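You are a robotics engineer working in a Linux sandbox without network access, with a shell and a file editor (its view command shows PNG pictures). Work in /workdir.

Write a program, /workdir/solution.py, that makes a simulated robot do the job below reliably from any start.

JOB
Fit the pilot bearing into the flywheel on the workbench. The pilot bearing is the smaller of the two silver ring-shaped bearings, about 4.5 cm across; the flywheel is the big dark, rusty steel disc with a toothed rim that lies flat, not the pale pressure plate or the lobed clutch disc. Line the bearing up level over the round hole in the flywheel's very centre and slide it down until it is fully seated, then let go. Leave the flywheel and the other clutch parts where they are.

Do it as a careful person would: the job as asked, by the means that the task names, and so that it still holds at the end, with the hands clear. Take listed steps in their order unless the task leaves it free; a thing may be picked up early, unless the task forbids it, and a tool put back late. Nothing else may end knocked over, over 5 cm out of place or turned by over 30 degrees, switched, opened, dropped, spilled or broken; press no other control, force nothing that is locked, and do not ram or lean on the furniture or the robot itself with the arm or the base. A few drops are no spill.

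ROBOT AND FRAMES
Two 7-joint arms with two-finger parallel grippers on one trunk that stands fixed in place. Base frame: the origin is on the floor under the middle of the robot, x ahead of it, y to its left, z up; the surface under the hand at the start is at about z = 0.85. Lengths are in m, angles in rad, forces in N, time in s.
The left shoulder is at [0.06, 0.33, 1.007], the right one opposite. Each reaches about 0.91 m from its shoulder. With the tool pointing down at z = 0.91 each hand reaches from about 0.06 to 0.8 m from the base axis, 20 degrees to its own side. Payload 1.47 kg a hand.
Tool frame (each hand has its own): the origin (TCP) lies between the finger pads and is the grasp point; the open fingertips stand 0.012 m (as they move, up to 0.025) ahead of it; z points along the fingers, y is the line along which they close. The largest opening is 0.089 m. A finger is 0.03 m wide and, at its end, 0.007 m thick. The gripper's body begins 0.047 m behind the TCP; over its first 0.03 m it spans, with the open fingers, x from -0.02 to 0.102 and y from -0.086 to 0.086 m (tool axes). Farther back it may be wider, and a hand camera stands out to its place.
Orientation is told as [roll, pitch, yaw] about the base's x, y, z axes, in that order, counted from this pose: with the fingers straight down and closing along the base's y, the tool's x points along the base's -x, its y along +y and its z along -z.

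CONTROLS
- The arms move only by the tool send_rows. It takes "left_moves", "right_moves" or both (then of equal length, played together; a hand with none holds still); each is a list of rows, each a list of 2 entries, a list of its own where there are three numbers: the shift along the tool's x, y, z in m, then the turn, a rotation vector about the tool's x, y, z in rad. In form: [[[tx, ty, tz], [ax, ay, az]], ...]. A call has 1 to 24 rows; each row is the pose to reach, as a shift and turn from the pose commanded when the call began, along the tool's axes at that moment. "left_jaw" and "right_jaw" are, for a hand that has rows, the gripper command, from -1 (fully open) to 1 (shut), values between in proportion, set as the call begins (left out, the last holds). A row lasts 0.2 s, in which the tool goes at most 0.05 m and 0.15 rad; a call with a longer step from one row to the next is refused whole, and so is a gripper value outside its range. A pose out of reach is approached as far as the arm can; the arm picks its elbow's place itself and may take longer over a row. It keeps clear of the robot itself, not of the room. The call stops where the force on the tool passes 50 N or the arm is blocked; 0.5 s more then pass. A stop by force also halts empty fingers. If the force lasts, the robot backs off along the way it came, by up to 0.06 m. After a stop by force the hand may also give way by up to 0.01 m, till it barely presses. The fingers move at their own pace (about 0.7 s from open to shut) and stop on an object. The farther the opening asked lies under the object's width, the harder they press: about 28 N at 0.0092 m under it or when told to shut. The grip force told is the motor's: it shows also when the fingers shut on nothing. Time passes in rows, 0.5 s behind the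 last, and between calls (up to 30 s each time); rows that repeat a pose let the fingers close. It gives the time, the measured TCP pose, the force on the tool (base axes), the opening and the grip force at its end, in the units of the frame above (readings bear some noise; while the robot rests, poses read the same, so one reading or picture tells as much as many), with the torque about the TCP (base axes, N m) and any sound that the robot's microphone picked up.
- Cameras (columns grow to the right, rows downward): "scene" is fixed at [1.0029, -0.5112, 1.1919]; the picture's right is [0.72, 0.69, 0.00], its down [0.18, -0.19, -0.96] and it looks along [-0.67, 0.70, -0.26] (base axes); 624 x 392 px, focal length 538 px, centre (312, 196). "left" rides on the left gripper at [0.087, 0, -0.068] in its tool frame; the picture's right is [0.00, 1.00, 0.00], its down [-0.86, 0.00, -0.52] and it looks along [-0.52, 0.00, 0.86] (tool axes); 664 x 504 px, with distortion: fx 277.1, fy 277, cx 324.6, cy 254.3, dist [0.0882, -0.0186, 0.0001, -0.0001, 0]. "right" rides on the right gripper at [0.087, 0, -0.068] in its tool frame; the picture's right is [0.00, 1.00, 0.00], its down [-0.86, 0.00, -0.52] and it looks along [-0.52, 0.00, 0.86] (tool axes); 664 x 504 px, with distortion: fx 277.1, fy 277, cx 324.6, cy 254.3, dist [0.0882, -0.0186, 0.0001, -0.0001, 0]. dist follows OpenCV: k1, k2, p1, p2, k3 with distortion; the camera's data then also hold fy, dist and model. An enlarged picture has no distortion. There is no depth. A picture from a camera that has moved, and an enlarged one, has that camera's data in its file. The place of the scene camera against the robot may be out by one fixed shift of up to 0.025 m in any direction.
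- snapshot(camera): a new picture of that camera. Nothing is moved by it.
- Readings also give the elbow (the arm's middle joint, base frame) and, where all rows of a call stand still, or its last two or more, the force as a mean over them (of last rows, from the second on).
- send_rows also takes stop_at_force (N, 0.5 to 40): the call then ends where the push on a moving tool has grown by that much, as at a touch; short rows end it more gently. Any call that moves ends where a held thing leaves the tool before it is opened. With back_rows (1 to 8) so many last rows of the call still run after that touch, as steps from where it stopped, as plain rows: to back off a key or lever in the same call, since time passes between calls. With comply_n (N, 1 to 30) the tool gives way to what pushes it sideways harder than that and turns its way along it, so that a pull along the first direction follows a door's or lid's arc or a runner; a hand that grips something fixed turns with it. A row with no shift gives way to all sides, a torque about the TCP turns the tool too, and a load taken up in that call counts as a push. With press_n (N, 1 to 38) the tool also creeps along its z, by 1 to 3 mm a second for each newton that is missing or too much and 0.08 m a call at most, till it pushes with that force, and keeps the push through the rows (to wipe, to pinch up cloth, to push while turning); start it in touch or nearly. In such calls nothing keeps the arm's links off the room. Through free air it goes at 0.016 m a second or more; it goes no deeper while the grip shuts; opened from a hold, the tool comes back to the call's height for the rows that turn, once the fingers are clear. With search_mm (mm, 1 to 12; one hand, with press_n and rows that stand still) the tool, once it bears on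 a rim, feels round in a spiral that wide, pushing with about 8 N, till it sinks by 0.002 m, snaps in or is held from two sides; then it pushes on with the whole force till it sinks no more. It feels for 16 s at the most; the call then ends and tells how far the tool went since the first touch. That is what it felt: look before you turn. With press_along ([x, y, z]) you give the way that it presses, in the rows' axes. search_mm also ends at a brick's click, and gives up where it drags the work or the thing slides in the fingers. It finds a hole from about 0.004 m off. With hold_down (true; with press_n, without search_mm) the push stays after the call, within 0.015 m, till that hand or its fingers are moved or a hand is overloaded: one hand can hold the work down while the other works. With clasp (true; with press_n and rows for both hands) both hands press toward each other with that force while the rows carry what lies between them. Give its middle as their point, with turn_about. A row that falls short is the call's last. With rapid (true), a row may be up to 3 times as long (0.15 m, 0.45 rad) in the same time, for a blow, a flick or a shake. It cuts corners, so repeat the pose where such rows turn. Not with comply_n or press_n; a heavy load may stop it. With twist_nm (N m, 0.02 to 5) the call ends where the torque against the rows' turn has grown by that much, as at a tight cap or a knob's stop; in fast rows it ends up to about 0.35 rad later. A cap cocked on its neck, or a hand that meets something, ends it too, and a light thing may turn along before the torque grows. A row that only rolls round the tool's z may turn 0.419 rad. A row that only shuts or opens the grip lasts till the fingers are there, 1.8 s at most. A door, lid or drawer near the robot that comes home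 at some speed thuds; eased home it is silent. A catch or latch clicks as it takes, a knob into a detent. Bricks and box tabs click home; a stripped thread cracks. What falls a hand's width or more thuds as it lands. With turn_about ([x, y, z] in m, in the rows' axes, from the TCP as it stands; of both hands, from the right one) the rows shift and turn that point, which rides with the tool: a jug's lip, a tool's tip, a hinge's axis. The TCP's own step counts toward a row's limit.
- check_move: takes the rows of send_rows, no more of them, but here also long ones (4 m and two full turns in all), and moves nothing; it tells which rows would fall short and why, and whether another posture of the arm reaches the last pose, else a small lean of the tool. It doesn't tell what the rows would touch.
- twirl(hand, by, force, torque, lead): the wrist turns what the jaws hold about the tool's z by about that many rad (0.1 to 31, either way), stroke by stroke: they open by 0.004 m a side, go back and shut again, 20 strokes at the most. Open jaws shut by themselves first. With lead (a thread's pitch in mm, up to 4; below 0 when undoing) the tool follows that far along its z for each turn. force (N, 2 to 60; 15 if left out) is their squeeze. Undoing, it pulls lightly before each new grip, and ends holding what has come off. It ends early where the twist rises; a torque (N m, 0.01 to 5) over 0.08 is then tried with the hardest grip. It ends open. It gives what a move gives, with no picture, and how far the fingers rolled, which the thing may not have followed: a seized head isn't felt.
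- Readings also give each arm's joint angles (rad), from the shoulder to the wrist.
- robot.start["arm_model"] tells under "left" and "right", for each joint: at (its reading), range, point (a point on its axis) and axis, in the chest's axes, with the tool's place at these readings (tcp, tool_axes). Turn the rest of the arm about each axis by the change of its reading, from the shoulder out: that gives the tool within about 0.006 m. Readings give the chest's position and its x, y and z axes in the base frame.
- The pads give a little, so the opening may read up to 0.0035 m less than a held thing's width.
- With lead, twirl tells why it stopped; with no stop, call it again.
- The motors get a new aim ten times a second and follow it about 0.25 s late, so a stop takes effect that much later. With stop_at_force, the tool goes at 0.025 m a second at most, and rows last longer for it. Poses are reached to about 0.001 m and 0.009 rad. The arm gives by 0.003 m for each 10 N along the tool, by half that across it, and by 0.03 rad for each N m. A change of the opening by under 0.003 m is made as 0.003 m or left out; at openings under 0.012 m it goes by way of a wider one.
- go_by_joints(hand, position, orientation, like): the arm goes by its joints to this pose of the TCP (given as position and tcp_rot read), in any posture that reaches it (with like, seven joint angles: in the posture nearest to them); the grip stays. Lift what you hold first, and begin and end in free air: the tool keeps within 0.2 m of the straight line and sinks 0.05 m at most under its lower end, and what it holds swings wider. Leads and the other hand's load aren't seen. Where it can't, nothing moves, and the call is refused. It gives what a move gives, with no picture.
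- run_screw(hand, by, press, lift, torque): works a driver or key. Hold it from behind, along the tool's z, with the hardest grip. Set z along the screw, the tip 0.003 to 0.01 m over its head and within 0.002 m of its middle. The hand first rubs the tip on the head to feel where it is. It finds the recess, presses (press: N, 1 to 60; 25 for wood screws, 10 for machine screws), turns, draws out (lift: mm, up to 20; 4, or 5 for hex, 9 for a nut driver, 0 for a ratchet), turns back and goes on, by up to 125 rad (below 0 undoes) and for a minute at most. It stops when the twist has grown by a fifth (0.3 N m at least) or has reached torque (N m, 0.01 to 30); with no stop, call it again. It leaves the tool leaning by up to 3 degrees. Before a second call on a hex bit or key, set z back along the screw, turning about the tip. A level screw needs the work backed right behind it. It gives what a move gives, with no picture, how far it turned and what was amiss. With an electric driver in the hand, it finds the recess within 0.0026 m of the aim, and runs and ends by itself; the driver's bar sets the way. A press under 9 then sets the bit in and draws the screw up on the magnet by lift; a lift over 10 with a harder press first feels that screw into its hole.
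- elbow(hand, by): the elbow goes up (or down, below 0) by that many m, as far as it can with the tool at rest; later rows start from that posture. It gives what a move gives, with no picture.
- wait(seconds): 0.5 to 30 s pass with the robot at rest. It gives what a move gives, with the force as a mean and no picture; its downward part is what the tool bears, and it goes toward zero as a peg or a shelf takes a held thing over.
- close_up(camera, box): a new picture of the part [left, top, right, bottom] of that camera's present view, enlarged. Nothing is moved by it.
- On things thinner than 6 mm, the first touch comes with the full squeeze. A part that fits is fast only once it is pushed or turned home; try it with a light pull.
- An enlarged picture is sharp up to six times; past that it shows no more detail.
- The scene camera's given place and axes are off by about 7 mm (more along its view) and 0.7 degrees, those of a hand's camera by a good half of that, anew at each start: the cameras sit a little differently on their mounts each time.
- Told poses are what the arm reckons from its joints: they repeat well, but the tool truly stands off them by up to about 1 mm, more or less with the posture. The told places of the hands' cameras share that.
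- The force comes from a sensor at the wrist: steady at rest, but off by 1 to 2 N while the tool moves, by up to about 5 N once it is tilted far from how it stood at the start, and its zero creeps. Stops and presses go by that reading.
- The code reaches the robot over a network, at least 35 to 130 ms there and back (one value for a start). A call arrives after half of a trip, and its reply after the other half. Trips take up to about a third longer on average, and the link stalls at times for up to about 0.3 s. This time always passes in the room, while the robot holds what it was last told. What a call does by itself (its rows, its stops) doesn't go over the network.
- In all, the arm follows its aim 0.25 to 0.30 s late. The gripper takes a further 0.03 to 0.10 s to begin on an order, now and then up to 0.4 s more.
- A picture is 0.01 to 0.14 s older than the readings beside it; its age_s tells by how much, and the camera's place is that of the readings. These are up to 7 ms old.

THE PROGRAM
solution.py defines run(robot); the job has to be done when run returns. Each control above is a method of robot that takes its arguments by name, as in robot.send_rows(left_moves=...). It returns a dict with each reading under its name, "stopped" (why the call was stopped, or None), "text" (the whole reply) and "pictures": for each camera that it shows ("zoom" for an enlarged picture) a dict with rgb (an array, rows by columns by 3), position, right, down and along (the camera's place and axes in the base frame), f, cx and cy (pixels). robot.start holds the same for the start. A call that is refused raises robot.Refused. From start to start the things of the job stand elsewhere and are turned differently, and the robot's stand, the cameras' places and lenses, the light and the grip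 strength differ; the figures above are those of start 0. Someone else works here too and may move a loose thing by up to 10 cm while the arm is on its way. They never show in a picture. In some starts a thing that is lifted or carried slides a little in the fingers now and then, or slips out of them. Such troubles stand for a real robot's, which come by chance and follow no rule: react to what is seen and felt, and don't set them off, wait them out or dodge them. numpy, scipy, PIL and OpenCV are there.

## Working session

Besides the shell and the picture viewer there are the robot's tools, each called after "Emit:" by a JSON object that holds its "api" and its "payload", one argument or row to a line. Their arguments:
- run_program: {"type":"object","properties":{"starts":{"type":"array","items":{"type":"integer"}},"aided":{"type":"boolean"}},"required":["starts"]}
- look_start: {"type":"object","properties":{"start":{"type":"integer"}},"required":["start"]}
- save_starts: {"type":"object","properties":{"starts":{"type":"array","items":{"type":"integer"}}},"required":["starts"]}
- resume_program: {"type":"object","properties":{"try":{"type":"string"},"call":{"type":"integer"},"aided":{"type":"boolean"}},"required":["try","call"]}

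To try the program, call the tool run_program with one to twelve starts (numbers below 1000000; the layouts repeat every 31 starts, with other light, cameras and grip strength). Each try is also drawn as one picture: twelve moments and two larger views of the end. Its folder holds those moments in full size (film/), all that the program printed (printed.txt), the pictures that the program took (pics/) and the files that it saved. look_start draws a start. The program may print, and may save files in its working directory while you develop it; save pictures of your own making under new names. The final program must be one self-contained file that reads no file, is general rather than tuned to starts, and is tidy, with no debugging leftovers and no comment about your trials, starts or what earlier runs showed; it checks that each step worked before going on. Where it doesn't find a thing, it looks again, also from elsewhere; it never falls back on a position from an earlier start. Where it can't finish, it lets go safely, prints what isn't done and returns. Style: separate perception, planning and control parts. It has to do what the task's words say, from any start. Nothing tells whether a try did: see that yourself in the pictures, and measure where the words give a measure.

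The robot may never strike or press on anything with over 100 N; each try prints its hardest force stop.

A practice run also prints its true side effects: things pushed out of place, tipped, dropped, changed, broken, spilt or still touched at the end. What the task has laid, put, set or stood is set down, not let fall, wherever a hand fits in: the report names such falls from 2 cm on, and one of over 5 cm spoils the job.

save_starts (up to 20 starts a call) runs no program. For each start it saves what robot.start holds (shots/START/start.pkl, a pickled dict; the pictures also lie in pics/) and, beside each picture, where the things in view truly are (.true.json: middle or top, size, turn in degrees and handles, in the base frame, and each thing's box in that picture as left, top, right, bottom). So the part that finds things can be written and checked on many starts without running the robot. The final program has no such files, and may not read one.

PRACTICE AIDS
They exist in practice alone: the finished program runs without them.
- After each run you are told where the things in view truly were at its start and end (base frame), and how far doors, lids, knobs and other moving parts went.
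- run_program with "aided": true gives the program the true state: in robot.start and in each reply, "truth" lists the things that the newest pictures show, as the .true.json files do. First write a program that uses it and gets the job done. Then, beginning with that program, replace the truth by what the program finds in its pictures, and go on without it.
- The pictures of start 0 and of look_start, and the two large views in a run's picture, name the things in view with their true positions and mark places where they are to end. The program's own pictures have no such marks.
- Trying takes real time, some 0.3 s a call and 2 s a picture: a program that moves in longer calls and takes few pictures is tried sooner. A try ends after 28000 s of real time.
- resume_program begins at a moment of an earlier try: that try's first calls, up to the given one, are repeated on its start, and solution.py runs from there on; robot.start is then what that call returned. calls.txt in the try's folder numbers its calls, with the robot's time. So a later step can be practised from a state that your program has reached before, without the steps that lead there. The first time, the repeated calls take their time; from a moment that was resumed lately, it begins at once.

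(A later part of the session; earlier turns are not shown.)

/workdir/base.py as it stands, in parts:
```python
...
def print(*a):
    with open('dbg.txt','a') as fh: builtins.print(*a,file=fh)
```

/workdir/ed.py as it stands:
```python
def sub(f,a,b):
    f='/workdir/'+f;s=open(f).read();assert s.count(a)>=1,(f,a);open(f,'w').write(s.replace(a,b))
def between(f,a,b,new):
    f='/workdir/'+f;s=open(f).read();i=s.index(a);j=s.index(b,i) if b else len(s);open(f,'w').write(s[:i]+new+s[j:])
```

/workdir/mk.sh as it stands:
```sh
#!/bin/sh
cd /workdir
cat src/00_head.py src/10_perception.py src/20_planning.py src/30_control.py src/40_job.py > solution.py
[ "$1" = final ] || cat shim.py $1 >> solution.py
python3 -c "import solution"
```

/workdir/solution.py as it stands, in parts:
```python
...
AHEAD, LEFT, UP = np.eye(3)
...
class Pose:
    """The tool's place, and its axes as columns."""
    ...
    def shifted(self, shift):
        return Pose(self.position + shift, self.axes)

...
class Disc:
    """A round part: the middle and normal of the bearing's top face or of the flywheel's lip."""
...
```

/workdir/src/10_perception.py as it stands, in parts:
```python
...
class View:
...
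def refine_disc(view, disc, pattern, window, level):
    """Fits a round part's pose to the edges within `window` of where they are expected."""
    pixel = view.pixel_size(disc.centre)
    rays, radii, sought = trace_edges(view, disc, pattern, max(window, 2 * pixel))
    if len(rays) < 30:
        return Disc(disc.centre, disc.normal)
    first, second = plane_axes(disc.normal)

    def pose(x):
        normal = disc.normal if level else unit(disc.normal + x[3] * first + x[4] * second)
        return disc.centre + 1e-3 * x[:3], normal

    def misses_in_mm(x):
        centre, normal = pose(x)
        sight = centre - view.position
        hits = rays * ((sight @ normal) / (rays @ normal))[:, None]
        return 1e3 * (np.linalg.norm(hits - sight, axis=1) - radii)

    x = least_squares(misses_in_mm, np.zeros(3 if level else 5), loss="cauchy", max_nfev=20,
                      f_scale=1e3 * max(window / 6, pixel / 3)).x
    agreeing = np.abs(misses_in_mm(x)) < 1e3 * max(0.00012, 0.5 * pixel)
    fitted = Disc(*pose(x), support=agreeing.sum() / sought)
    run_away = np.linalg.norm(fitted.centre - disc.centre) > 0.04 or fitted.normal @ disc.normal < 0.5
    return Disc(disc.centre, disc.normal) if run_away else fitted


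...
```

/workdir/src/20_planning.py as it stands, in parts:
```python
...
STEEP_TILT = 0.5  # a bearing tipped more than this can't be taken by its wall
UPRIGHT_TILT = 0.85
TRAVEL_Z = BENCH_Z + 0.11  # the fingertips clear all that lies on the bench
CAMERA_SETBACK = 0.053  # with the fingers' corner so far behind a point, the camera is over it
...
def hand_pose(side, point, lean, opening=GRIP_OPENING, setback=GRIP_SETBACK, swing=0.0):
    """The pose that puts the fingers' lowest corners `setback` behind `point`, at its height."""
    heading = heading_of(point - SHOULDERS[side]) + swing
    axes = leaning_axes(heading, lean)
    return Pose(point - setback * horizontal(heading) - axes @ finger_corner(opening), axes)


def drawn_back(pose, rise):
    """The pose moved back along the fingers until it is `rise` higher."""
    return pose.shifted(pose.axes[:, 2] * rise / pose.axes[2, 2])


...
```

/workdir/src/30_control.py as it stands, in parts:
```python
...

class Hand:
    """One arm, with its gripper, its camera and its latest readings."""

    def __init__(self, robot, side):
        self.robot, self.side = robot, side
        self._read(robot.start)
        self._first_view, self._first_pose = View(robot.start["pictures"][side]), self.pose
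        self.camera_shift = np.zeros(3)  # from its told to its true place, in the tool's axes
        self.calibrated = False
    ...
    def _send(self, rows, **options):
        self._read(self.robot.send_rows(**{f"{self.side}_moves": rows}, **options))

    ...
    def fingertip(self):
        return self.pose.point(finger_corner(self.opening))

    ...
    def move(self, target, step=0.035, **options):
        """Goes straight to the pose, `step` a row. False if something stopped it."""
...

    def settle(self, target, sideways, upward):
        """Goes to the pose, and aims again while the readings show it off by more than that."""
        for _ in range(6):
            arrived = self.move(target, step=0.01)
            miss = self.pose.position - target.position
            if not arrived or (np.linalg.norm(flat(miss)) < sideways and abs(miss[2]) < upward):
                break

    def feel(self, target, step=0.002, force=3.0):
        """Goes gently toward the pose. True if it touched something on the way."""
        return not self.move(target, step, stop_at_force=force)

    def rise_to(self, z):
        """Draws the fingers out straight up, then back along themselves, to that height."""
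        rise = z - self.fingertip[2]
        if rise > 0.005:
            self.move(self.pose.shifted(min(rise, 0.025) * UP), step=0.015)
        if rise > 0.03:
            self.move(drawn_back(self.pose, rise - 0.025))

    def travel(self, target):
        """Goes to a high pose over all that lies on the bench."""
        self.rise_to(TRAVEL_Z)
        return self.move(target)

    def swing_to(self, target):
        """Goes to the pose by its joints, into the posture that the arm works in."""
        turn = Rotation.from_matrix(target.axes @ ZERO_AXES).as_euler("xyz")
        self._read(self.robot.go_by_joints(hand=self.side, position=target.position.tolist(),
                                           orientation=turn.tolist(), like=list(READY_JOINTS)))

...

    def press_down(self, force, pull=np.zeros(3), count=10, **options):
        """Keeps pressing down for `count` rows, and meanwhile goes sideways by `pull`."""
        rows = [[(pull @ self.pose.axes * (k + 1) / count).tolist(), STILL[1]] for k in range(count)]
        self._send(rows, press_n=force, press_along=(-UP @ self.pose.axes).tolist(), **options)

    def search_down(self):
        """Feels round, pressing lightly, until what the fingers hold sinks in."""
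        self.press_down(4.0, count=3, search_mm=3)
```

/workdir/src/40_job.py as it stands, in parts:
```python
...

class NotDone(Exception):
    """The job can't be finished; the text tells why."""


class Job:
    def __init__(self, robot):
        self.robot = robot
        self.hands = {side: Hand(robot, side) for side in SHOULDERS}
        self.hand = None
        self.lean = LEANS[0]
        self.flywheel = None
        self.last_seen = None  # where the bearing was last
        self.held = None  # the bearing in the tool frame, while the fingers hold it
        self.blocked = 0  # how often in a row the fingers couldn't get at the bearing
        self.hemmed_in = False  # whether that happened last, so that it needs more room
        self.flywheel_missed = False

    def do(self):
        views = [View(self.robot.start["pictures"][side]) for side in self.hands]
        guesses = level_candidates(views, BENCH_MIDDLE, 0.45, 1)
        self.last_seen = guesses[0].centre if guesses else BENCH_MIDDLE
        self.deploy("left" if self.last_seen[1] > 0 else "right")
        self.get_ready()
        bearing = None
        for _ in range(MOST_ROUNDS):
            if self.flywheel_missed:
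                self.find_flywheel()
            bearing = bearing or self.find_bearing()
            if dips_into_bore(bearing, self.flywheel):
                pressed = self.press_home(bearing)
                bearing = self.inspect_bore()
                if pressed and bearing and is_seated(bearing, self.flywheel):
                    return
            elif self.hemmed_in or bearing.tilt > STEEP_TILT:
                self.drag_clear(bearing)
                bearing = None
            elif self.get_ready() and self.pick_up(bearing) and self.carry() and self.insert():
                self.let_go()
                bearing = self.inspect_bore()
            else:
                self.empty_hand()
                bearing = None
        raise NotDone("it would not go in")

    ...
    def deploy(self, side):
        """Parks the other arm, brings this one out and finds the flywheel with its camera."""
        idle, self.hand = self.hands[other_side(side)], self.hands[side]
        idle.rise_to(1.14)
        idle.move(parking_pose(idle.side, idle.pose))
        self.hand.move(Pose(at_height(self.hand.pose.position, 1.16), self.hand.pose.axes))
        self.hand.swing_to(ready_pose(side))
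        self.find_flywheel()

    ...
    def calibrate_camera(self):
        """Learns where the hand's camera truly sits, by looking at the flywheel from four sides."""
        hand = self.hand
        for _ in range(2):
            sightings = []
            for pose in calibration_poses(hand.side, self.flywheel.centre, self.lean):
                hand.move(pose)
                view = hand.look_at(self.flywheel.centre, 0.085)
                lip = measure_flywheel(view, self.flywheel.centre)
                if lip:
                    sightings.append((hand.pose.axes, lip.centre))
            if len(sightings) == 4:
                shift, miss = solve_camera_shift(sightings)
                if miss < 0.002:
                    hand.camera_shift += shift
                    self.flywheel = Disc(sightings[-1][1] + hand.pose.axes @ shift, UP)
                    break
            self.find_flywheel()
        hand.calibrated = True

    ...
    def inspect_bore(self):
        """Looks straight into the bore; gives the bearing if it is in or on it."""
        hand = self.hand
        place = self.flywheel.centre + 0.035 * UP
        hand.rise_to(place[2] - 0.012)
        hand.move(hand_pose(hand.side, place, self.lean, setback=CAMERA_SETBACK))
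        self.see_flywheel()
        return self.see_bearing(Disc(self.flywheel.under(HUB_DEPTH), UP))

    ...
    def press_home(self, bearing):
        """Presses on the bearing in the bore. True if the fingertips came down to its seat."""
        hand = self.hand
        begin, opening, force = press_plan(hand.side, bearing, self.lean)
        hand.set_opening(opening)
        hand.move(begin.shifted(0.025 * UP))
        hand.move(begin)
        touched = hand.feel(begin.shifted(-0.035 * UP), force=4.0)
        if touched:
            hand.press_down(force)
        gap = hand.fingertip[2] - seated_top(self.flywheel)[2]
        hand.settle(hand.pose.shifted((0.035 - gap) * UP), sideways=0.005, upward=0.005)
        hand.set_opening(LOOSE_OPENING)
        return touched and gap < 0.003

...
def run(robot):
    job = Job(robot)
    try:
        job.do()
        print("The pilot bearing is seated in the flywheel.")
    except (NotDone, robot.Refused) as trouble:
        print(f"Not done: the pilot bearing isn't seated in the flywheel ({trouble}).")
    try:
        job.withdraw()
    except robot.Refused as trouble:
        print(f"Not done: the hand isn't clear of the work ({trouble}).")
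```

View /workdir/v/a.png

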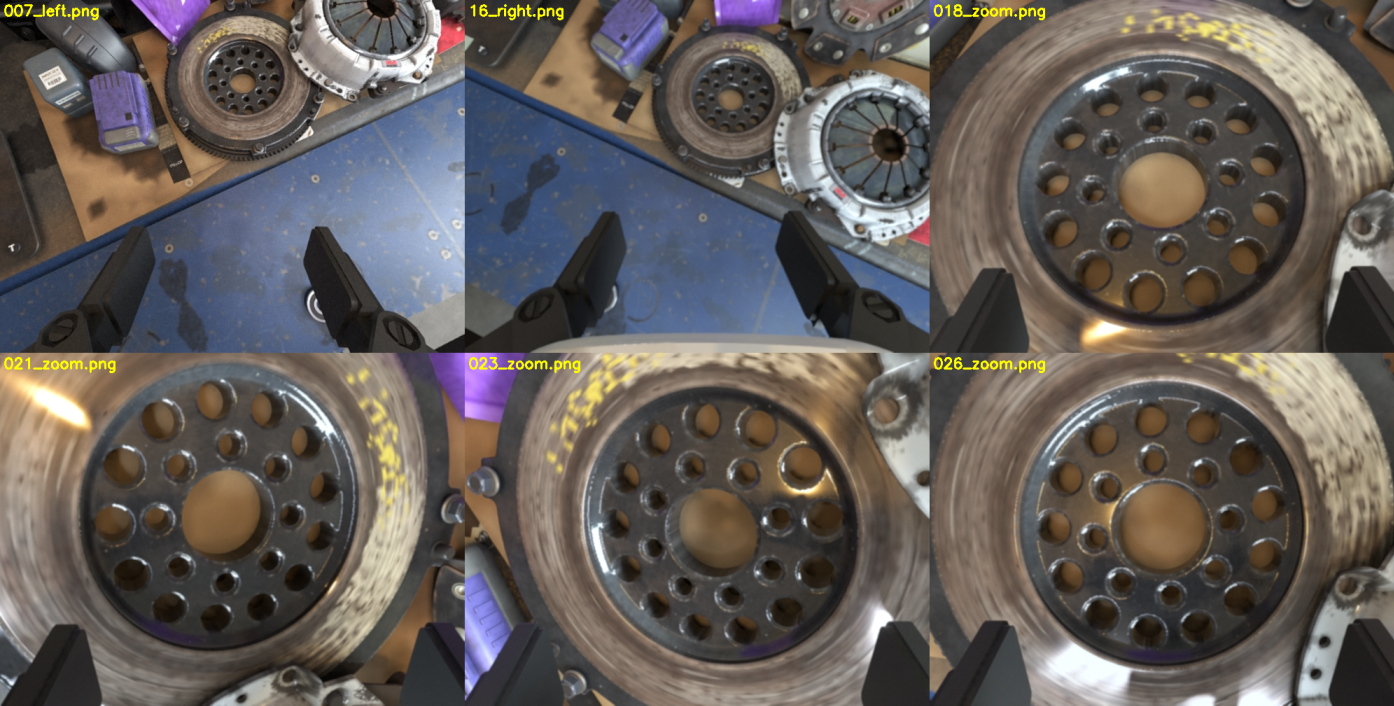

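```bash
cd /workdir && python3 - <<'EOF'
from ed import *
Q,P,C,J='src/10_perception.py','src/20_planning.py','src/30_control.py','src/40_job.py'
sub(Q,'''    run_away = np.linalg.norm(fitted.centre - disc.centre) > 0.04 or fitted.normal @ disc.normal < 0.5
    return Disc(disc.centre, disc.normal) if run_away else fitted
''','''    near = np.linalg.norm(fitted.centre - disc.centre) < 0.04 and fitted.normal @ disc.normal > 0.5
    return fitted if near else Disc(disc.centre, disc.normal)
''')
sub(P,'UPRIGHT_TILT = 0.85\n','UPRIGHT_TILT = 0.85  # tipped more than this, it counts as standing on its edge\n')
between(C,'    def press_down(','    def search_down(','''    def press_down(self, force, pull=(0.0, 0.0, 0.0), count=10, **options):
        """Keeps pressing down for `count` rows, and meanwhile goes sideways by `pull`."""
        shift, down = self.pose.axes.T @ pull, self.pose.axes.T @ -UP
        rows = [[(shift * k / count).tolist(), [0.0, 0.0, 0.0]] for k in range(1, count + 1)]
        self._send(rows, press_n=force, press_along=down.tolist(), **options)

''')
between(C,'    def rise_to(','    def swing_to(','''    def rise_to(self, z):
        """Draws the fingers out straight up, then back along themselves, to that height."""
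        if self.fingertip[2] < z - 0.005:
            self.move(self.pose.shifted(min(z - self.fingertip[2], 0.025) * UP), step=0.015)
        if self.fingertip[2] < z - 0.005:
            self.move(drawn_back(self.pose, z - self.fingertip[2]))

    def travel(self, target):
        """Goes to a high pose over all that lies on the bench."""
        self.rise_to(TRAVEL_Z)
        self.go(target)

''')
sub(C,'''    def settle(''','''    def go(self, target):
        """Goes straight to the pose through what should be free air."""
        if not self.move(target):
            raise NotDone(f"the {self.side} arm was stopped on its way")

    def settle(''')
sub(C,'''class Hand:''','''class NotDone(Exception):
    """The job can't be finished; the text tells why."""


class Hand:''')
sub(J,'''class NotDone(Exception):
    """The job can't be finished; the text tells why."""


class Job:
''','''class Job:
    """The steps of the job, and what is known about the parts."""

''')
sub(J,'idle.move(parking_pose','idle.go(parking_pose')
sub(J,'self.hand.move(Pose(at_height','self.hand.go(Pose(at_height')
sub(J,'''                hand.move(pose)
                view''','''                hand.go(pose)
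                view''')
sub(J,'hand.move(hand_pose(hand.side, place, self.lean, setback=CAMERA_SETBACK))','hand.go(hand_pose(hand.side, place, self.lean, setback=CAMERA_SETBACK))')
sub(J,'''        hand.move(begin.shifted(0.025 * UP))
        hand.move(begin)
        touched = hand.feel(begin.shifted(-0.035 * UP), force=4.0)
''','''        hand.go(begin.shifted(0.025 * UP))
        touched = hand.feel(begin, step=0.005) or hand.feel(begin.shifted(-0.035 * UP), force=4.0)
''')
sub(J,"        hand.settle(hand.pose.shifted((0.035 - gap) * UP), sideways=0.005, upward=0.005)\n","        hand.rise_to(self.flywheel.centre[2] + 0.025)\n")
sub(J,'''    except robot.Refused as trouble:
        print(f"Not done: the hand''','''    except (NotDone, robot.Refused) as trouble:
        print(f"Not done: the hand''')
sub(J,'''    def do(self):
''','''    def do(self):
        """Takes the step that the bearing's place calls for, until it is seen and felt seated."""
''')
sub(J,"        self.flywheel_missed = False\n\n    def do","        self.flywheel_missed = False  # whether the last look didn't find it in its place\n\n    def do")
EOF
./mk.sh final; awk 'length>100{print FILENAME": "FNR": "length}' solution.py; sed -n '/^# The job/,$p' solution.py
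```

```text
# The job
# --------------------------------------------------------------------------------------------

MOST_ROUNDS = 24


class Job:
    """The steps of the job, and what is known about the parts."""

    def __init__(self, robot):
        self.robot = robot
        self.hands = {side: Hand(robot, side) for side in SHOULDERS}
        self.hand = None
        self.lean = LEANS[0]
        self.flywheel = None
        self.last_seen = None  # where the bearing was last
        self.held = None  # the bearing in the tool frame, while the fingers hold it
        self.blocked = 0  # how often in a row the fingers couldn't get at the bearing
        self.hemmed_in = False  # whether that happened last, so that it needs more room
        self.flywheel_missed = False  # whether the last look didn't find it in its place

    def do(self):
        """Takes the step that the bearing's place calls for, until it is seen and felt seated."""
        views = [View(self.robot.start["pictures"][side]) for side in self.hands]
        guesses = level_candidates(views, BENCH_MIDDLE, 0.45, 1)
        self.last_seen = guesses[0].centre if guesses else BENCH_MIDDLE
        self.deploy("left" if self.last_seen[1] > 0 else "right")
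        self.get_ready()
        bearing = None
        for _ in range(MOST_ROUNDS):
            if self.flywheel_missed:
                self.find_flywheel()
            bearing = bearing or self.find_bearing()
            if dips_into_bore(bearing, self.flywheel):
                pressed = self.press_home(bearing)
                bearing = self.inspect_bore()
                if pressed and bearing and is_seated(bearing, self.flywheel):
                    return
            elif self.hemmed_in or bearing.tilt > STEEP_TILT:
                self.drag_clear(bearing)
                bearing = None
            elif self.get_ready() and self.pick_up(bearing) and self.carry() and self.insert():
                self.let_go()
                bearing = self.inspect_bore()
            else:
                self.empty_hand()
                bearing = None
        raise NotDone("it would not go in")

    # Getting ready

    def deploy(self, side):
        """Parks the other arm, brings this one out and finds the flywheel with its camera."""
        idle, self.hand = self.hands[other_side(side)], self.hands[side]
        idle.rise_to(1.14)
        idle.go(parking_pose(idle.side, idle.pose))
        self.hand.go(Pose(at_height(self.hand.pose.position, 1.16), self.hand.pose.axes))
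        self.hand.swing_to(ready_pose(side))
        self.find_flywheel()

    def get_ready(self):
        """Chooses arm and lean for where the things lie. False if that changed the arm."""
        choice = (choose_arm(self.hand.side, [self.flywheel.centre, self.last_seen])
                  or choose_arm(self.hand.side, [self.flywheel.centre]))
        if choice is None:
            raise NotDone("neither arm reaches the flywheel")
        side, self.lean = choice
        same_arm = side == self.hand.side
        if not same_arm:
            self.deploy(side)
        if not self.hand.calibrated:
            self.calibrate_camera()
        return same_arm

    def calibrate_camera(self):
        """Learns where the hand's camera truly sits, by looking at the flywheel from four sides."""
        hand = self.hand
        for _ in range(2):
            sightings = []
            for pose in calibration_poses(hand.side, self.flywheel.centre, self.lean):
                hand.go(pose)
                view = hand.look_at(self.flywheel.centre, 0.085)
                lip = measure_flywheel(view, self.flywheel.centre)
                if lip:
                    sightings.append((hand.pose.axes, lip.centre))
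            if len(sightings) == 4:
                shift, miss = solve_camera_shift(sightings)
                if miss < 0.002:
                    hand.camera_shift += shift
                    self.flywheel = Disc(sightings[-1][1] + hand.pose.axes @ shift, UP)
                    break
            self.find_flywheel()
        hand.calibrated = True

    # Looking

    def find_flywheel(self):
        for pose in survey_poses(self.hand.side):
            self.hand.travel(pose)
            self.flywheel = detect_flywheel(self.hand.look(), pose.position + 0.1 * AHEAD)
            if self.flywheel:
                self.flywheel_missed = False
                return
        raise NotDone("the flywheel wasn't found")

    def find_bearing(self):
        hand = self.hand
        for place, height in search_places(self.last_seen, self.flywheel):
            hand.travel(lookout_pose(hand.side, place, height))
            if hand.opening < 0.08:
                hand.set_opening(FULL_OPENING)
            for guess in bearing_candidates(hand.look(), place):
                bearing = self.see_bearing(guess)
                if bearing:
                    return bearing
        raise NotDone("it wasn't found")

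    def see_bearing(self, guess, reach=0.012):
        """The bearing, from a close look at where it should be; None if it isn't there."""
        view = self.hand.look_at(guess.centre, BEARING_RADIUS + reach + 0.006)
        bearing = measure_bearing(view, guess, reach)
        if bearing is None or not -0.005 < bearing.centre[2] - BENCH_Z < 0.13:
            return None
        self.last_seen = bearing.centre
        return bearing

    def see_held(self):
        """The bearing in the fingers; None if they don't hold it any more."""
        pose = self.hand.pose
        guess = Disc(pose.point(self.held.centre), pose.axes @ self.held.normal)
        self.last_seen = guess.centre
        bearing = self.see_bearing(guess, 0.006) if self.hand.holds_bearing else None
        if bearing:
            self.held = Disc(pose.local(bearing.centre), pose.axes.T @ bearing.normal)
        return bearing

    def see_flywheel(self):
        """Measures the flywheel anew from where the hand is. False if it isn't there."""
        lip = measure_flywheel(self.hand.look_at(self.flywheel.centre, 0.08), self.flywheel.centre)
        self.flywheel, self.flywheel_missed = lip or self.flywheel, lip is None
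        return lip is not None

    def inspect_bore(self):
        """Looks straight into the bore; gives the bearing if it is in or on it."""
        hand = self.hand
        place = self.flywheel.centre + 0.035 * UP
        hand.rise_to(place[2] - 0.012)
        hand.go(hand_pose(hand.side, place, self.lean, setback=CAMERA_SETBACK))
        self.see_flywheel()
        return self.see_bearing(Disc(self.flywheel.under(HUB_DEPTH), UP))

    # Handling

    def pick_up(self, bearing):
        """Takes the bearing by the upper part of its wall. False if the fingers didn't get it."""
        hand = self.hand
        swing = self.free_swing(bearing)

        def pose_at(height, opening=LOOSE_OPENING):
            point = at_height(bearing.under(BEARING_HEIGHT / 2), height)
            return hand_pose(hand.side, point, self.lean, opening, swing=swing)

        def give_up():
            self.blocked, self.hemmed_in = self.blocked + 1, True
            return False

        near = pose_at(bearing.centre[2] + rim_rise(bearing) + 0.012)
        hand.travel(drawn_back(near, max(0.02, TRAVEL_Z - bearing.centre[2] - 0.012)))
        hand.set_opening(LOOSE_OPENING)
        if hand.feel(near, step=0.005, force=4.0):
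            return give_up()
        bearing = self.see_bearing(bearing)
        if bearing is None:
            return False
        underside = bearing.under(BEARING_HEIGHT)[2]
        hand.move(pose_at(hand.fingertip[2]))
        touched = hand.feel(pose_at(underside - 0.008))
        floor = hand.fingertip[2]
        on_bench = touched and on_free_strip(bearing.centre, self.flywheel)
        if on_bench and abs(floor - underside) < 0.004:
            hand.camera_shift[2] += (floor - underside) / hand.pose.axes[2, 2]
            bearing, underside = Disc(at_height(bearing.centre, floor + BEARING_HEIGHT), UP), floor
        if floor > underside + GRIP_HEIGHT + 0.001:
            return give_up()
        self.blocked = 0
        bearing = self.see_bearing(bearing, 0.007)
        if bearing is None:
            return False
        hand.settle(pose_at(max(underside + GRIP_HEIGHT, floor + 0.001), GRIP_OPENING),
                    sideways=0.001, upward=0.0004)
        hand.set_opening(0.0)
        self.held = Disc(hand.pose.local(bearing.centre), hand.pose.axes.T @ bearing.normal)
        bearing = self.see_held()
        return bearing is not None and is_well_held(bearing, hand.fingertip)

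    def drag_clear(self, bearing):
        """Draws a bearing that is hemmed in or tipped up to where it lies flat and free."""
        hand = self.hand
        low, pull = drag_plan(hand.side, bearing, self.flywheel)
        hand.travel(low.shifted(max(0.06, TRAVEL_Z - bearing.centre[2]) * UP))
        hand.set_opening(0.0)
        if hand.feel(low, step=0.003):
            hand.press_down(5.0, pull, count=20)
        else:
            hand.feel(low.shifted(pull), step=0.004, force=5.0)
        self.last_seen, self.hemmed_in = hand.fingertip, False

    def free_swing(self, bearing):
        """A heading from which the arm reaches the bearing; another one after each blocked try."""
        hand = self.hand
        poses = {swing: hand_pose(hand.side, bearing.under(BEARING_HEIGHT), self.lean, swing=swing)
                 for swing in np.roll(SWINGS, -self.blocked)}
        for swing, pose in poses.items():
            if hand.can_reach([drawn_back(pose, 0.1), pose]):
                return swing
        raise NotDone("it lies out of reach")

    def carry_along(self, path):
        """Takes the bearing's underside along these places. False if it left the fingers."""
        hand = self.hand
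        lift = path[0] - hand.pose.point(self.held.under(BEARING_HEIGHT))
        poses = [hand.pose.shifted(lift[2] * UP)]
        poses += [hand_pose(hand.side, place + GRIP_HEIGHT * UP, self.lean) for place in path[1:]]
        for pose in poses:
            arrived = hand.move(pose, step=0.02)
            self.last_seen = hand.fingertip
            if not (arrived and hand.holds_bearing):
                return False
        return True

    def carry(self):
        start = self.hand.pose.point(self.held.under(BEARING_HEIGHT))
        return self.carry_along(carry_path(start, self.flywheel))

    def line_up(self):
        """Holds the bearing level and centred just over the bore. False if that can't be done."""
        hand = self.hand
        for _ in range(4):
            bearing = self.see_held()
            if bearing is None or not self.see_flywheel():
                return False
            offset = bore_offset(bearing, self.flywheel)
            if np.linalg.norm(flat(offset)) < 0.0004 and offset[2] < 0.006:
                break
            hand.settle(hover_pose(hand.side, hand.pose, bearing, self.flywheel, 0.0025),
                        sideways=0.00035, upward=0.001)
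        return True

    def insert(self):
        """Leads the bearing into the bore as far as the fingers can. True once the bore has it."""
        hand = self.hand

        def entered():
            bearing = self.see_held()
            return bearing and self.see_flywheel() and has_entered(bearing, self.flywheel)

        for attempt in range(6):
            if not self.line_up():
                return False
            hand.feel(hand.pose.shifted(-0.02 * UP), step=0.001, force=2.5)
            if entered():
                return True
            if attempt >= 3 and hand.holds_bearing:
                hand.search_down()
                if entered():
                    return True
            hand.move(hand.pose.shifted(0.004 * UP))
        return False

    def let_go(self):
        self.hand.set_opening(LOOSE_OPENING)
        self.held = None

    def press_home(self, bearing):
        """Presses on the bearing in the bore. True if the fingertips came down to its seat."""
        hand = self.hand
        begin, opening, force = press_plan(hand.side, bearing, self.lean)
        hand.set_opening(opening)
        hand.go(begin.shifted(0.025 * UP))
        touched = hand.feel(begin, step=0.005) or hand.feel(begin.shifted(-0.035 * UP), force=4.0)
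        if touched:
            hand.press_down(force)
        gap = hand.fingertip[2] - seated_top(self.flywheel)[2]
        hand.rise_to(self.flywheel.centre[2] + 0.025)
        hand.set_opening(LOOSE_OPENING)
        return touched and gap < 0.003

    def empty_hand(self):
        """If the fingers still hold the bearing, lays it down on the bench before the flywheel."""
        hand = self.hand
        if self.held is None:
            return
        hand.pause()
        if hand.holds_bearing:
            start = hand.pose.point(self.held.under(BEARING_HEIGHT))
            if self.carry_along(return_path(start, self.flywheel)):
                hand.feel(hand.pose.shifted(-0.04 * UP), step=0.002)
                self.last_seen = hand.fingertip
        self.let_go()

    def withdraw(self):
        if self.hand is not None:
            self.empty_hand()
            self.hand.travel(ready_pose(self.hand.side))
            self.hand.set_opening(FULL_OPENING)


def run(robot):
    job = Job(robot)
    try:
        job.do()
        print("The pilot bearing is seated in the flywheel.")
    except (NotDone, robot.Refused) as trouble:
        print(f"Not done: the pilot bearing isn't seated in the flywheel ({trouble}).")
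    try:
        job.withdraw()
    except (NotDone, robot.Refused) as trouble:
        print(f"Not done: the hand isn't clear of the work ({trouble}).")
```

```bash
cd /workdir && ./mk.sh final && wc -l solution.py && cat solution.py | head -420
```

```text
1106 solution.py
"""Fit the pilot bearing into the centre bore of the flywheel.

One hand does the job. It leans outward, with its camera on the far side: so it reaches the
flywheel, and the camera looks almost straight down. The fingers take the bearing by the upper
part of its wall, lead the lower part into the bore, let it slide home and press it onto its seat.

The parts of this file: dimensions, perception, planning, control, and the job itself.
Lengths are in m, angles in rad, forces in N; places are in the base frame unless said otherwise.
"""
from dataclasses import dataclass
from itertools import product

import cv2
import numpy as np
from scipy.ndimage import gaussian_filter1d
from scipy.optimize import least_squares
from scipy.spatial.transform import Rotation

# --------------------------------------------------------------------------------------------
# Dimensions and geometry
# --------------------------------------------------------------------------------------------

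AHEAD, LEFT, UP = np.eye(3)
BENCH_Z = 0.85  # roughly; the heights that matter are seen and felt
BENCH_MIDDLE = np.array([0.45, 0.0, BENCH_Z])

BEARING_RADIUS = 0.022
BEARING_HEIGHT = 0.011

FLYWHEEL_RADIUS = 0.137
FLYWHEEL_HEIGHT = 0.034  # of its rusty face, over the bench
RECESS_RADIUS = 0.0666  # the lip between that face and the sunken hub
HUB_DEPTH = 0.0098  # the hub's top, under the lip
BORE_DEPTH = 0.0170  # the bearing's seat, under the hub's top
BORE_RADIUS = 0.0225
HOLE_RING_RADIUS = 0.050  # the hub's outer ring of holes
HOLE_COUNT = 13

SHOULDERS = {"left": np.array([0.06, 0.33, 1.007]), "right": np.array([0.06, -0.33, 1.007])}
ARM_LENGTH = 0.6495  # from the shoulder to the wrist, stretched
WRIST = np.array([-0.076, 0.0, -0.246])  # in the tool frame
FULL_OPENING = 0.0887
FINGER_WIDTH = 0.030


def unit(vector):
    return vector / np.linalg.norm(vector)


def horizontal(heading):
    return np.array([np.cos(heading), np.sin(heading), 0.0])


def heading_of(vector):
    return float(np.arctan2(vector[1], vector[0]))


def flat(vector):
    return vector * [1.0, 1.0, 0.0]


def flat_distance(a, b):
    return float(np.linalg.norm(flat(a - b)))


def at_height(point, z):
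    return flat(point) + z * UP


def plane_axes(normal):
    first = unit(np.cross(LEFT if abs(normal[1]) < 0.9 else AHEAD, normal))
    return first, np.cross(normal, first)


@dataclass
class Pose:
    """The tool's place, and its axes as columns."""

    position: np.ndarray
    axes: np.ndarray

    def point(self, local):
        return self.position + self.axes @ local

    def local(self, point):
        return self.axes.T @ (point - self.position)

    def shifted(self, shift):
        return Pose(self.position + shift, self.axes)

    def turned(self, rotation_vector, about):
        turn = Rotation.from_rotvec(rotation_vector).as_matrix()
        return Pose(about + turn @ (self.position - about), turn @ self.axes)


@dataclass
class Disc:
    """A round part: the middle and normal of the bearing's top face or of the flywheel's lip."""

    centre: np.ndarray
    normal: np.ndarray
    support: float = 0.0  # the share of its edges that a picture showed where they should be

    @property
    def tilt(self):
        return float(np.arccos(np.clip(self.normal[2], -1.0, 1.0)))

    def under(self, depth):
        return self.centre - depth * self.normal


# --------------------------------------------------------------------------------------------
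# Perception
# --------------------------------------------------------------------------------------------


@dataclass
class Pattern:
    """The concentric edges by which a round part is known."""

    edges: tuple  # each a radius, and how red, green and blue change outward (None: anyhow)
    beside_glare: bool  # then contrast is taken as a ratio, so that highlights count for little
    least_support: float


BRIGHTER, DARKER, RUSTIER = (1 / 3,) * 3, (-1 / 3,) * 3, (1.5, 0.0, -0.9)
BEARING_RACES = Pattern(((0.00847, None), (0.01154, DARKER), (0.01810, BRIGHTER), (0.02096, None)),
                        beside_glare=False, least_support=0.45)
BEARING_OUTLINE = (0.0075, 0.0115, 0.018, 0.0215)  # its circles as they show from afar
FLYWHEEL_LIP = Pattern(((RECESS_RADIUS, RUSTIER),), beside_glare=True, least_support=0.38)


class View:
    """A picture with its camera; `shift` corrects the camera's told place."""

    def __init__(self, picture, shift=0.0):
        self.position = np.asarray(picture["position"], float) + shift
        self.axes = np.array([picture["right"], picture["down"], picture["along"]], float)
        self.focal = np.array([picture["f"], picture.get("fy", picture["f"])], float)
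        self.middle = np.array([picture["cx"], picture["cy"]], float)
        self.distortion = picture.get("dist")
        self.image = np.asarray(picture["rgb"], np.float32) + 20.0
        self.size = np.array(self.image.shape[1::-1])
        self._blurred = {}

    def project(self, points):
        local = (np.asarray(points) - self.position) @ self.axes.T
        depth = np.maximum(local[..., 2], 1e-3)
        x, y = local[..., 0] / depth, local[..., 1] / depth
        if self.distortion is not None:
            k1, k2, p1, p2, k3 = self.distortion
            r2 = np.minimum(x * x + y * y, 2.5)
            gain = 1 + r2 * (k1 + r2 * (k2 + r2 * k3))
            x, y = (x * gain + 2 * p1 * x * y + p2 * (r2 + 2 * x * x),
                    y * gain + 2 * p2 * x * y + p1 * (r2 + 2 * y * y))
        return np.stack([x, y], -1) * self.focal + self.middle

    def pixel_size(self, point):
        return float(np.linalg.norm(point - self.position) / self.focal[0])

    def along_sight(self, point, scale):
        return self.position + scale * (point - self.position)

    def sample(self, points, blur=0.6):
        """The colour at a 2-D array of points; NaN outside the picture."""
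        blur = round(blur, 1)
        if blur not in self._blurred:
            self._blurred[blur] = cv2.GaussianBlur(self.image, (0, 0), blur)
        pixels = self.project(points).astype(np.float32)
        return cv2.remap(self._blurred[blur], pixels[..., 0], pixels[..., 1], cv2.INTER_LINEAR,
                         borderValue=(np.nan,) * 3)

    def rectify(self, centre, normal, half, cell):
        """The plane's square of that half width, seen from straight above, and its points."""
        steps = np.arange(-round(half / cell), round(half / cell) + 1) * cell
        first, second = plane_axes(normal)
        points = centre + steps[None, :, None] * first + steps[:, None, None] * second
        return self.sample(points, max(0.5, 0.5 * cell / self.pixel_size(centre))), points


def edge_directions(patch, floor):
    """Per cell, the edge's normal at double angle; near length 1 if steeper than `floor`."""
    gy, gx = np.gradient(np.log(patch), axis=(0, 1))
    field = np.stack([(gx * gx - gy * gy).mean(2), (2 * gx * gy).mean(2)], -1)
    strength = (gx * gx + gy * gy).mean(2)[..., None]
    return np.nan_to_num(field / (strength + floor ** 2)).astype(np.float32)


def ring_kernel(radii, width, cell, normal=UP, sight=UP):
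    """What edge_directions gives for circles of these radii, each blurred to that width.

    Circles whose `normal` is tilted are cast onto the level plane along the line of `sight`.
    """
    onto_ring = np.eye(3) - np.outer(sight, normal) / (sight @ normal)
    stretch = (np.array(plane_axes(normal)) @ onto_ring)[:, :2]
    reach = int((max(radii) + 2 * width) / cell / np.linalg.norm(stretch, -2))
    y, x = np.mgrid[-reach:reach + 1, -reach:reach + 1] * cell
    in_ring = np.stack([x, y], -1) @ stretch.T
    distance, outward = np.linalg.norm(in_ring, axis=-1), in_ring @ stretch
    angle = np.arctan2(outward[..., 1], outward[..., 0])
    weight = sum(np.exp(-0.5 * ((distance - r) / width) ** 2) / r for r in radii)
    kernel = np.stack([weight * np.cos(2 * angle), weight * np.sin(2 * angle)], -1)
    return (kernel / weight.sum()).astype(np.float32)


def ring_scores(field, kernel):
    return sum(cv2.filter2D(field[..., k], -1, kernel[..., k], borderType=cv2.BORDER_CONSTANT)
               for k in range(2))


def peaks(scores, points, count, spacing, least):
    """The highest scores with their places, at least `spacing` apart."""
    scores = scores.copy()
    found = []
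    while len(found) < count and scores.max() > least:
        place = points[np.unravel_index(np.argmax(scores), scores.shape)]
        found.append((scores.max(), place))
        scores[np.linalg.norm(points - place, axis=-1) < spacing] = -1.0
    return found


def best_first(scored, count):
    return [item for _, item in sorted(scored, key=lambda pair: -pair[0])[:count]]


def trace_edges(view, disc, pattern, window, count=120):
    """Searches across the pattern's circles.

    Gives the rays to the edges met, the radii of their circles, and how many were looked for.
    """
    first, second = plane_axes(disc.normal)
    angles = np.arange(count) * 2 * np.pi / count
    outward = np.outer(np.cos(angles), first) + np.outer(np.sin(angles), second)
    step = 0.5 * view.pixel_size(disc.centre)
    smooth = max(1.5, window / step / 8)
    inner = int(np.ceil(window / step))
    outer = inner + int(3 * smooth)
    offsets = np.arange(-outer, outer + 1) * step
    rays, radii, in_view = [], [], 0
    for radius, change in pattern.edges:
        profiles = view.sample(disc.centre + outward[:, None] * (radius + offsets)[None, :, None])
        if pattern.beside_glare:
            profiles = np.log(profiles)
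        else:
            profiles /= profiles.mean((1, 2), keepdims=True)
        slopes = gaussian_filter1d(profiles, smooth, axis=1, order=1) * smooth
        slopes = slopes[:, outer - inner:outer + inner + 1]
        strength = slopes @ change if change else np.sqrt((slopes ** 2).mean(2))
        seen = np.isfinite(strength).all(1)
        in_view += seen.sum()
        strength = np.nan_to_num(strength)
        best = np.argmax(strength, 1)
        rows = np.flatnonzero(seen & (best > 0) & (best < 2 * inner) & (strength.max(1) > 0.012))
        left, top, right = (strength[rows, best[rows] + k] for k in (-1, 0, 1))
        fine = 0.5 * (left - right) / np.minimum(left - 2 * top + right, -1e-9)
        found = radius + (best[rows] + fine - inner) * step
        rays.append(disc.centre + outward[rows] * found[:, None] - view.position)
        radii.append(np.full(len(rows), radius))
    sought = max(in_view, 0.6 * count * len(pattern.edges))
    return np.concatenate(rays), np.concatenate(radii), sought


def refine_disc(view, disc, pattern, window, level):
    """Fits a round part's pose to the edges within `window` of where they are expected."""
    pixel = view.pixel_size(disc.centre)
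    rays, radii, sought = trace_edges(view, disc, pattern, max(window, 2 * pixel))
    if len(rays) < 30:
        return Disc(disc.centre, disc.normal)
    first, second = plane_axes(disc.normal)

    def pose(x):
        normal = disc.normal if level else unit(disc.normal + x[3] * first + x[4] * second)
        return disc.centre + 1e-3 * x[:3], normal

    def misses_in_mm(x):
        centre, normal = pose(x)
        sight = centre - view.position
        hits = rays * ((sight @ normal) / (rays @ normal))[:, None]
        return 1e3 * (np.linalg.norm(hits - sight, axis=1) - radii)

    x = least_squares(misses_in_mm, np.zeros(3 if level else 5), loss="cauchy", max_nfev=20,
                      f_scale=1e3 * max(window / 6, pixel / 3)).x
    agreeing = np.abs(misses_in_mm(x)) < 1e3 * max(0.00012, 0.5 * pixel)
    fitted = Disc(*pose(x), support=agreeing.sum() / sought)
    near = np.linalg.norm(fitted.centre - disc.centre) < 0.04 and fitted.normal @ disc.normal > 0.5
    return fitted if near else Disc(disc.centre, disc.normal)


def best_supported(fits):
    return max(filter(None, fits), key=lambda fit: fit.support, default=None)


def fit_disc(view, starts, pattern, windows, level=False):
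    """The best fit from these starts, each refined within ever narrower windows, or None."""
    fits = []
    for disc in starts:
        for window in windows:
            disc = refine_disc(view, disc, pattern, window, level)
        fits.append(disc)
    return best_supported(fit for fit in fits if fit.support > pattern.least_support)


def tilted_normals(about, most, step):
    """Normals round `about`, out to the angle `most`, some `step` apart."""
    first, second = plane_axes(about)
    normals = [about]
    for tilt in np.arange(step, most + 1e-6, step):
        for angle in np.linspace(0, 2 * np.pi, round(2 * np.pi * np.sin(tilt) / step), False):
            aside = np.cos(angle) * first + np.sin(angle) * second
            normals.append(np.cos(tilt) * about + np.sin(tilt) * aside)
    return normals


def level_candidates(views, around, half, count):
    """What looks like a ring of the bearing's size, lying on the bench or the flywheel."""
    cell = 0.001
    kernel = ring_kernel(BEARING_OUTLINE, 0.0015, cell)
    found = []
    for view in views:
        for base in (BENCH_Z, BENCH_Z + FLYWHEEL_HEIGHT - HUB_DEPTH / 2):
            patch, points = view.rectify(at_height(around, base + BEARING_HEIGHT), UP, half, cell)
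            scores = ring_scores(edge_directions(patch, 0.04), kernel)
            found += peaks(scores, points, count, 0.025, 0.15)
    return [Disc(place, UP) for place in best_first(found, count)]


def tipped_candidates(view, around, half, count):
    """What looks like such a ring, standing on its edge or leaning on something."""
    cell, tile = 0.001, 0.06
    found = []
    for x, y in product(np.arange(-half, half + tile / 2, tile), repeat=2):
        centre = at_height(around, BENCH_Z + BEARING_RADIUS) + [x, y, 0.0]
        sight = unit(view.position - centre)
        patch, points = view.rectify(centre, UP, tile, cell)
        field = edge_directions(patch, 0.04)
        in_tile = np.abs(points - centre).max(-1) < tile / 2 + cell
        rings = []
        for normal in tilted_normals(UP, 1.6, 0.26):
            if normal[2] < 0.8 and normal @ sight > 0.3:
                kernel = ring_kernel(BEARING_OUTLINE, 0.0015, cell, normal, sight)
                tops = peaks(in_tile * ring_scores(field, kernel), points, 1, tile, 0.15)
                rings += [(score, Disc(place, normal)) for score, place in tops]
        if rings:
            found.append(max(rings, key=lambda ring: ring[0]))
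    return best_first(found, count)


def bearing_candidates(view, around):
    """Where the bearing may be in this view, the likeliest first."""
    yield from level_candidates([view], around, 0.3, 3)
    yield from tipped_candidates(view, around, 0.18, 3)


def bearing_starts(view, guess, normals, reach):
    """The few poses near `guess`, with one of these normals, that match the bearing's face best."""
    cell = 0.0005
    kernel = ring_kernel([radius for radius, _ in BEARING_RACES.edges], 0.0005, cell)
    starts = []
    for normal, scale in product(normals, np.arange(0.84, 1.161, 0.04)):
        centre = view.along_sight(guess.centre, scale)
        patch, points = view.rectify(centre, normal, reach + BEARING_RADIUS, cell)
        scores = ring_scores(edge_directions(patch, 0.02), kernel)
        scores[np.linalg.norm(points - centre, axis=-1) > reach] = -1.0
        tops = peaks(scores, points, 1, reach, -1.0)
        starts += [(score, Disc(place, normal)) for score, place in tops]
    return best_first(starts, 3)


def measure_bearing(view, guess, reach):
    """The bearing, if it lies within `reach` of the disc `guess`; else None."""
    windows = (0.0013, 0.0009, 0.0006, 0.0005)
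    sight = unit(view.position - guess.centre)
    searches = [[guess.normal], tilted_normals(guess.normal, 0.8, 0.19)]
    if guess.tilt > 0.6:
        on_edge = map(horizontal, np.arange(0.0, 2 * np.pi, 0.06))
        searches.append([normal for normal in on_edge if normal @ sight > 0.2])
    fits = []
    for normals in searches:
        fit = fit_disc(view, bearing_starts(view, guess, normals, reach), BEARING_RACES, windows)
        if fit:
            # Circles look much the same when their normal is mirrored in the line of sight.
            mirrored = Disc(fit.centre, 2 * (fit.normal @ sight) * sight - fit.normal)
            fits.append(fit_disc(view, [fit, mirrored], BEARING_RACES, windows[2:]) or fit)
            if fits[-1].support > 0.6:
                break
    return best_supported(fits)


def measure_flywheel(view, guess):
    """The flywheel's lip, which is concentric with the bore, if it is near `guess`; else None."""
    starts = [Disc(view.along_sight(guess, scale), UP) for scale in (1.0, 0.92, 1.08)]
    windows = (0.008, 0.004, 0.002, 0.001, 0.0006)
    return best_supported(fit_disc(view, starts, FLYWHEEL_LIP, windows[first:], level=True)
                          for first in (0, 2))


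def hole_ring_share(view, disc):
    """How much of the pattern round the hub repeats as often as the flywheel's holes do."""
    angles = np.arange(256) * 2 * np.pi / 256
    outward = np.stack([np.cos(angles), np.sin(angles), 0 * angles], -1)
    radii = HOLE_RING_RADIUS + np.linspace(-0.003, 0.003, 5)
    ring = view.sample(disc.under(HUB_DEPTH) + outward[:, None] * radii[None, :, None])
    power = (np.abs(np.fft.rfft(np.log(ring).mean(1), axis=0)) ** 2).sum(1)
    holes = sum(power[k * HOLE_COUNT - 1:k * HOLE_COUNT + 2].sum() for k in (1, 2))
    return float(np.nan_to_num(holes / power[6:3 * HOLE_COUNT - 1].sum()))


def detect_flywheel(view, around, half=0.35):
    """The flywheel, told from the other discs by its lip and its ring of holes, or None."""
    cell = 0.002
    patch, points = view.rectify(at_height(around, BENCH_Z + FLYWHEEL_HEIGHT), UP, half, cell)
    kernel = ring_kernel([BORE_RADIUS, RECESS_RADIUS, 0.108], 0.003, cell)
    scores = ring_scores(edge_directions(patch, 0.05), kernel)
    for _, place in peaks(scores, points, 4, 0.06, 0.12):
        lip = measure_flywheel(view, place)
        if lip and lip.support > 0.55 and hole_ring_share(view, lip) > 0.55:
            return lip
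    return None
```

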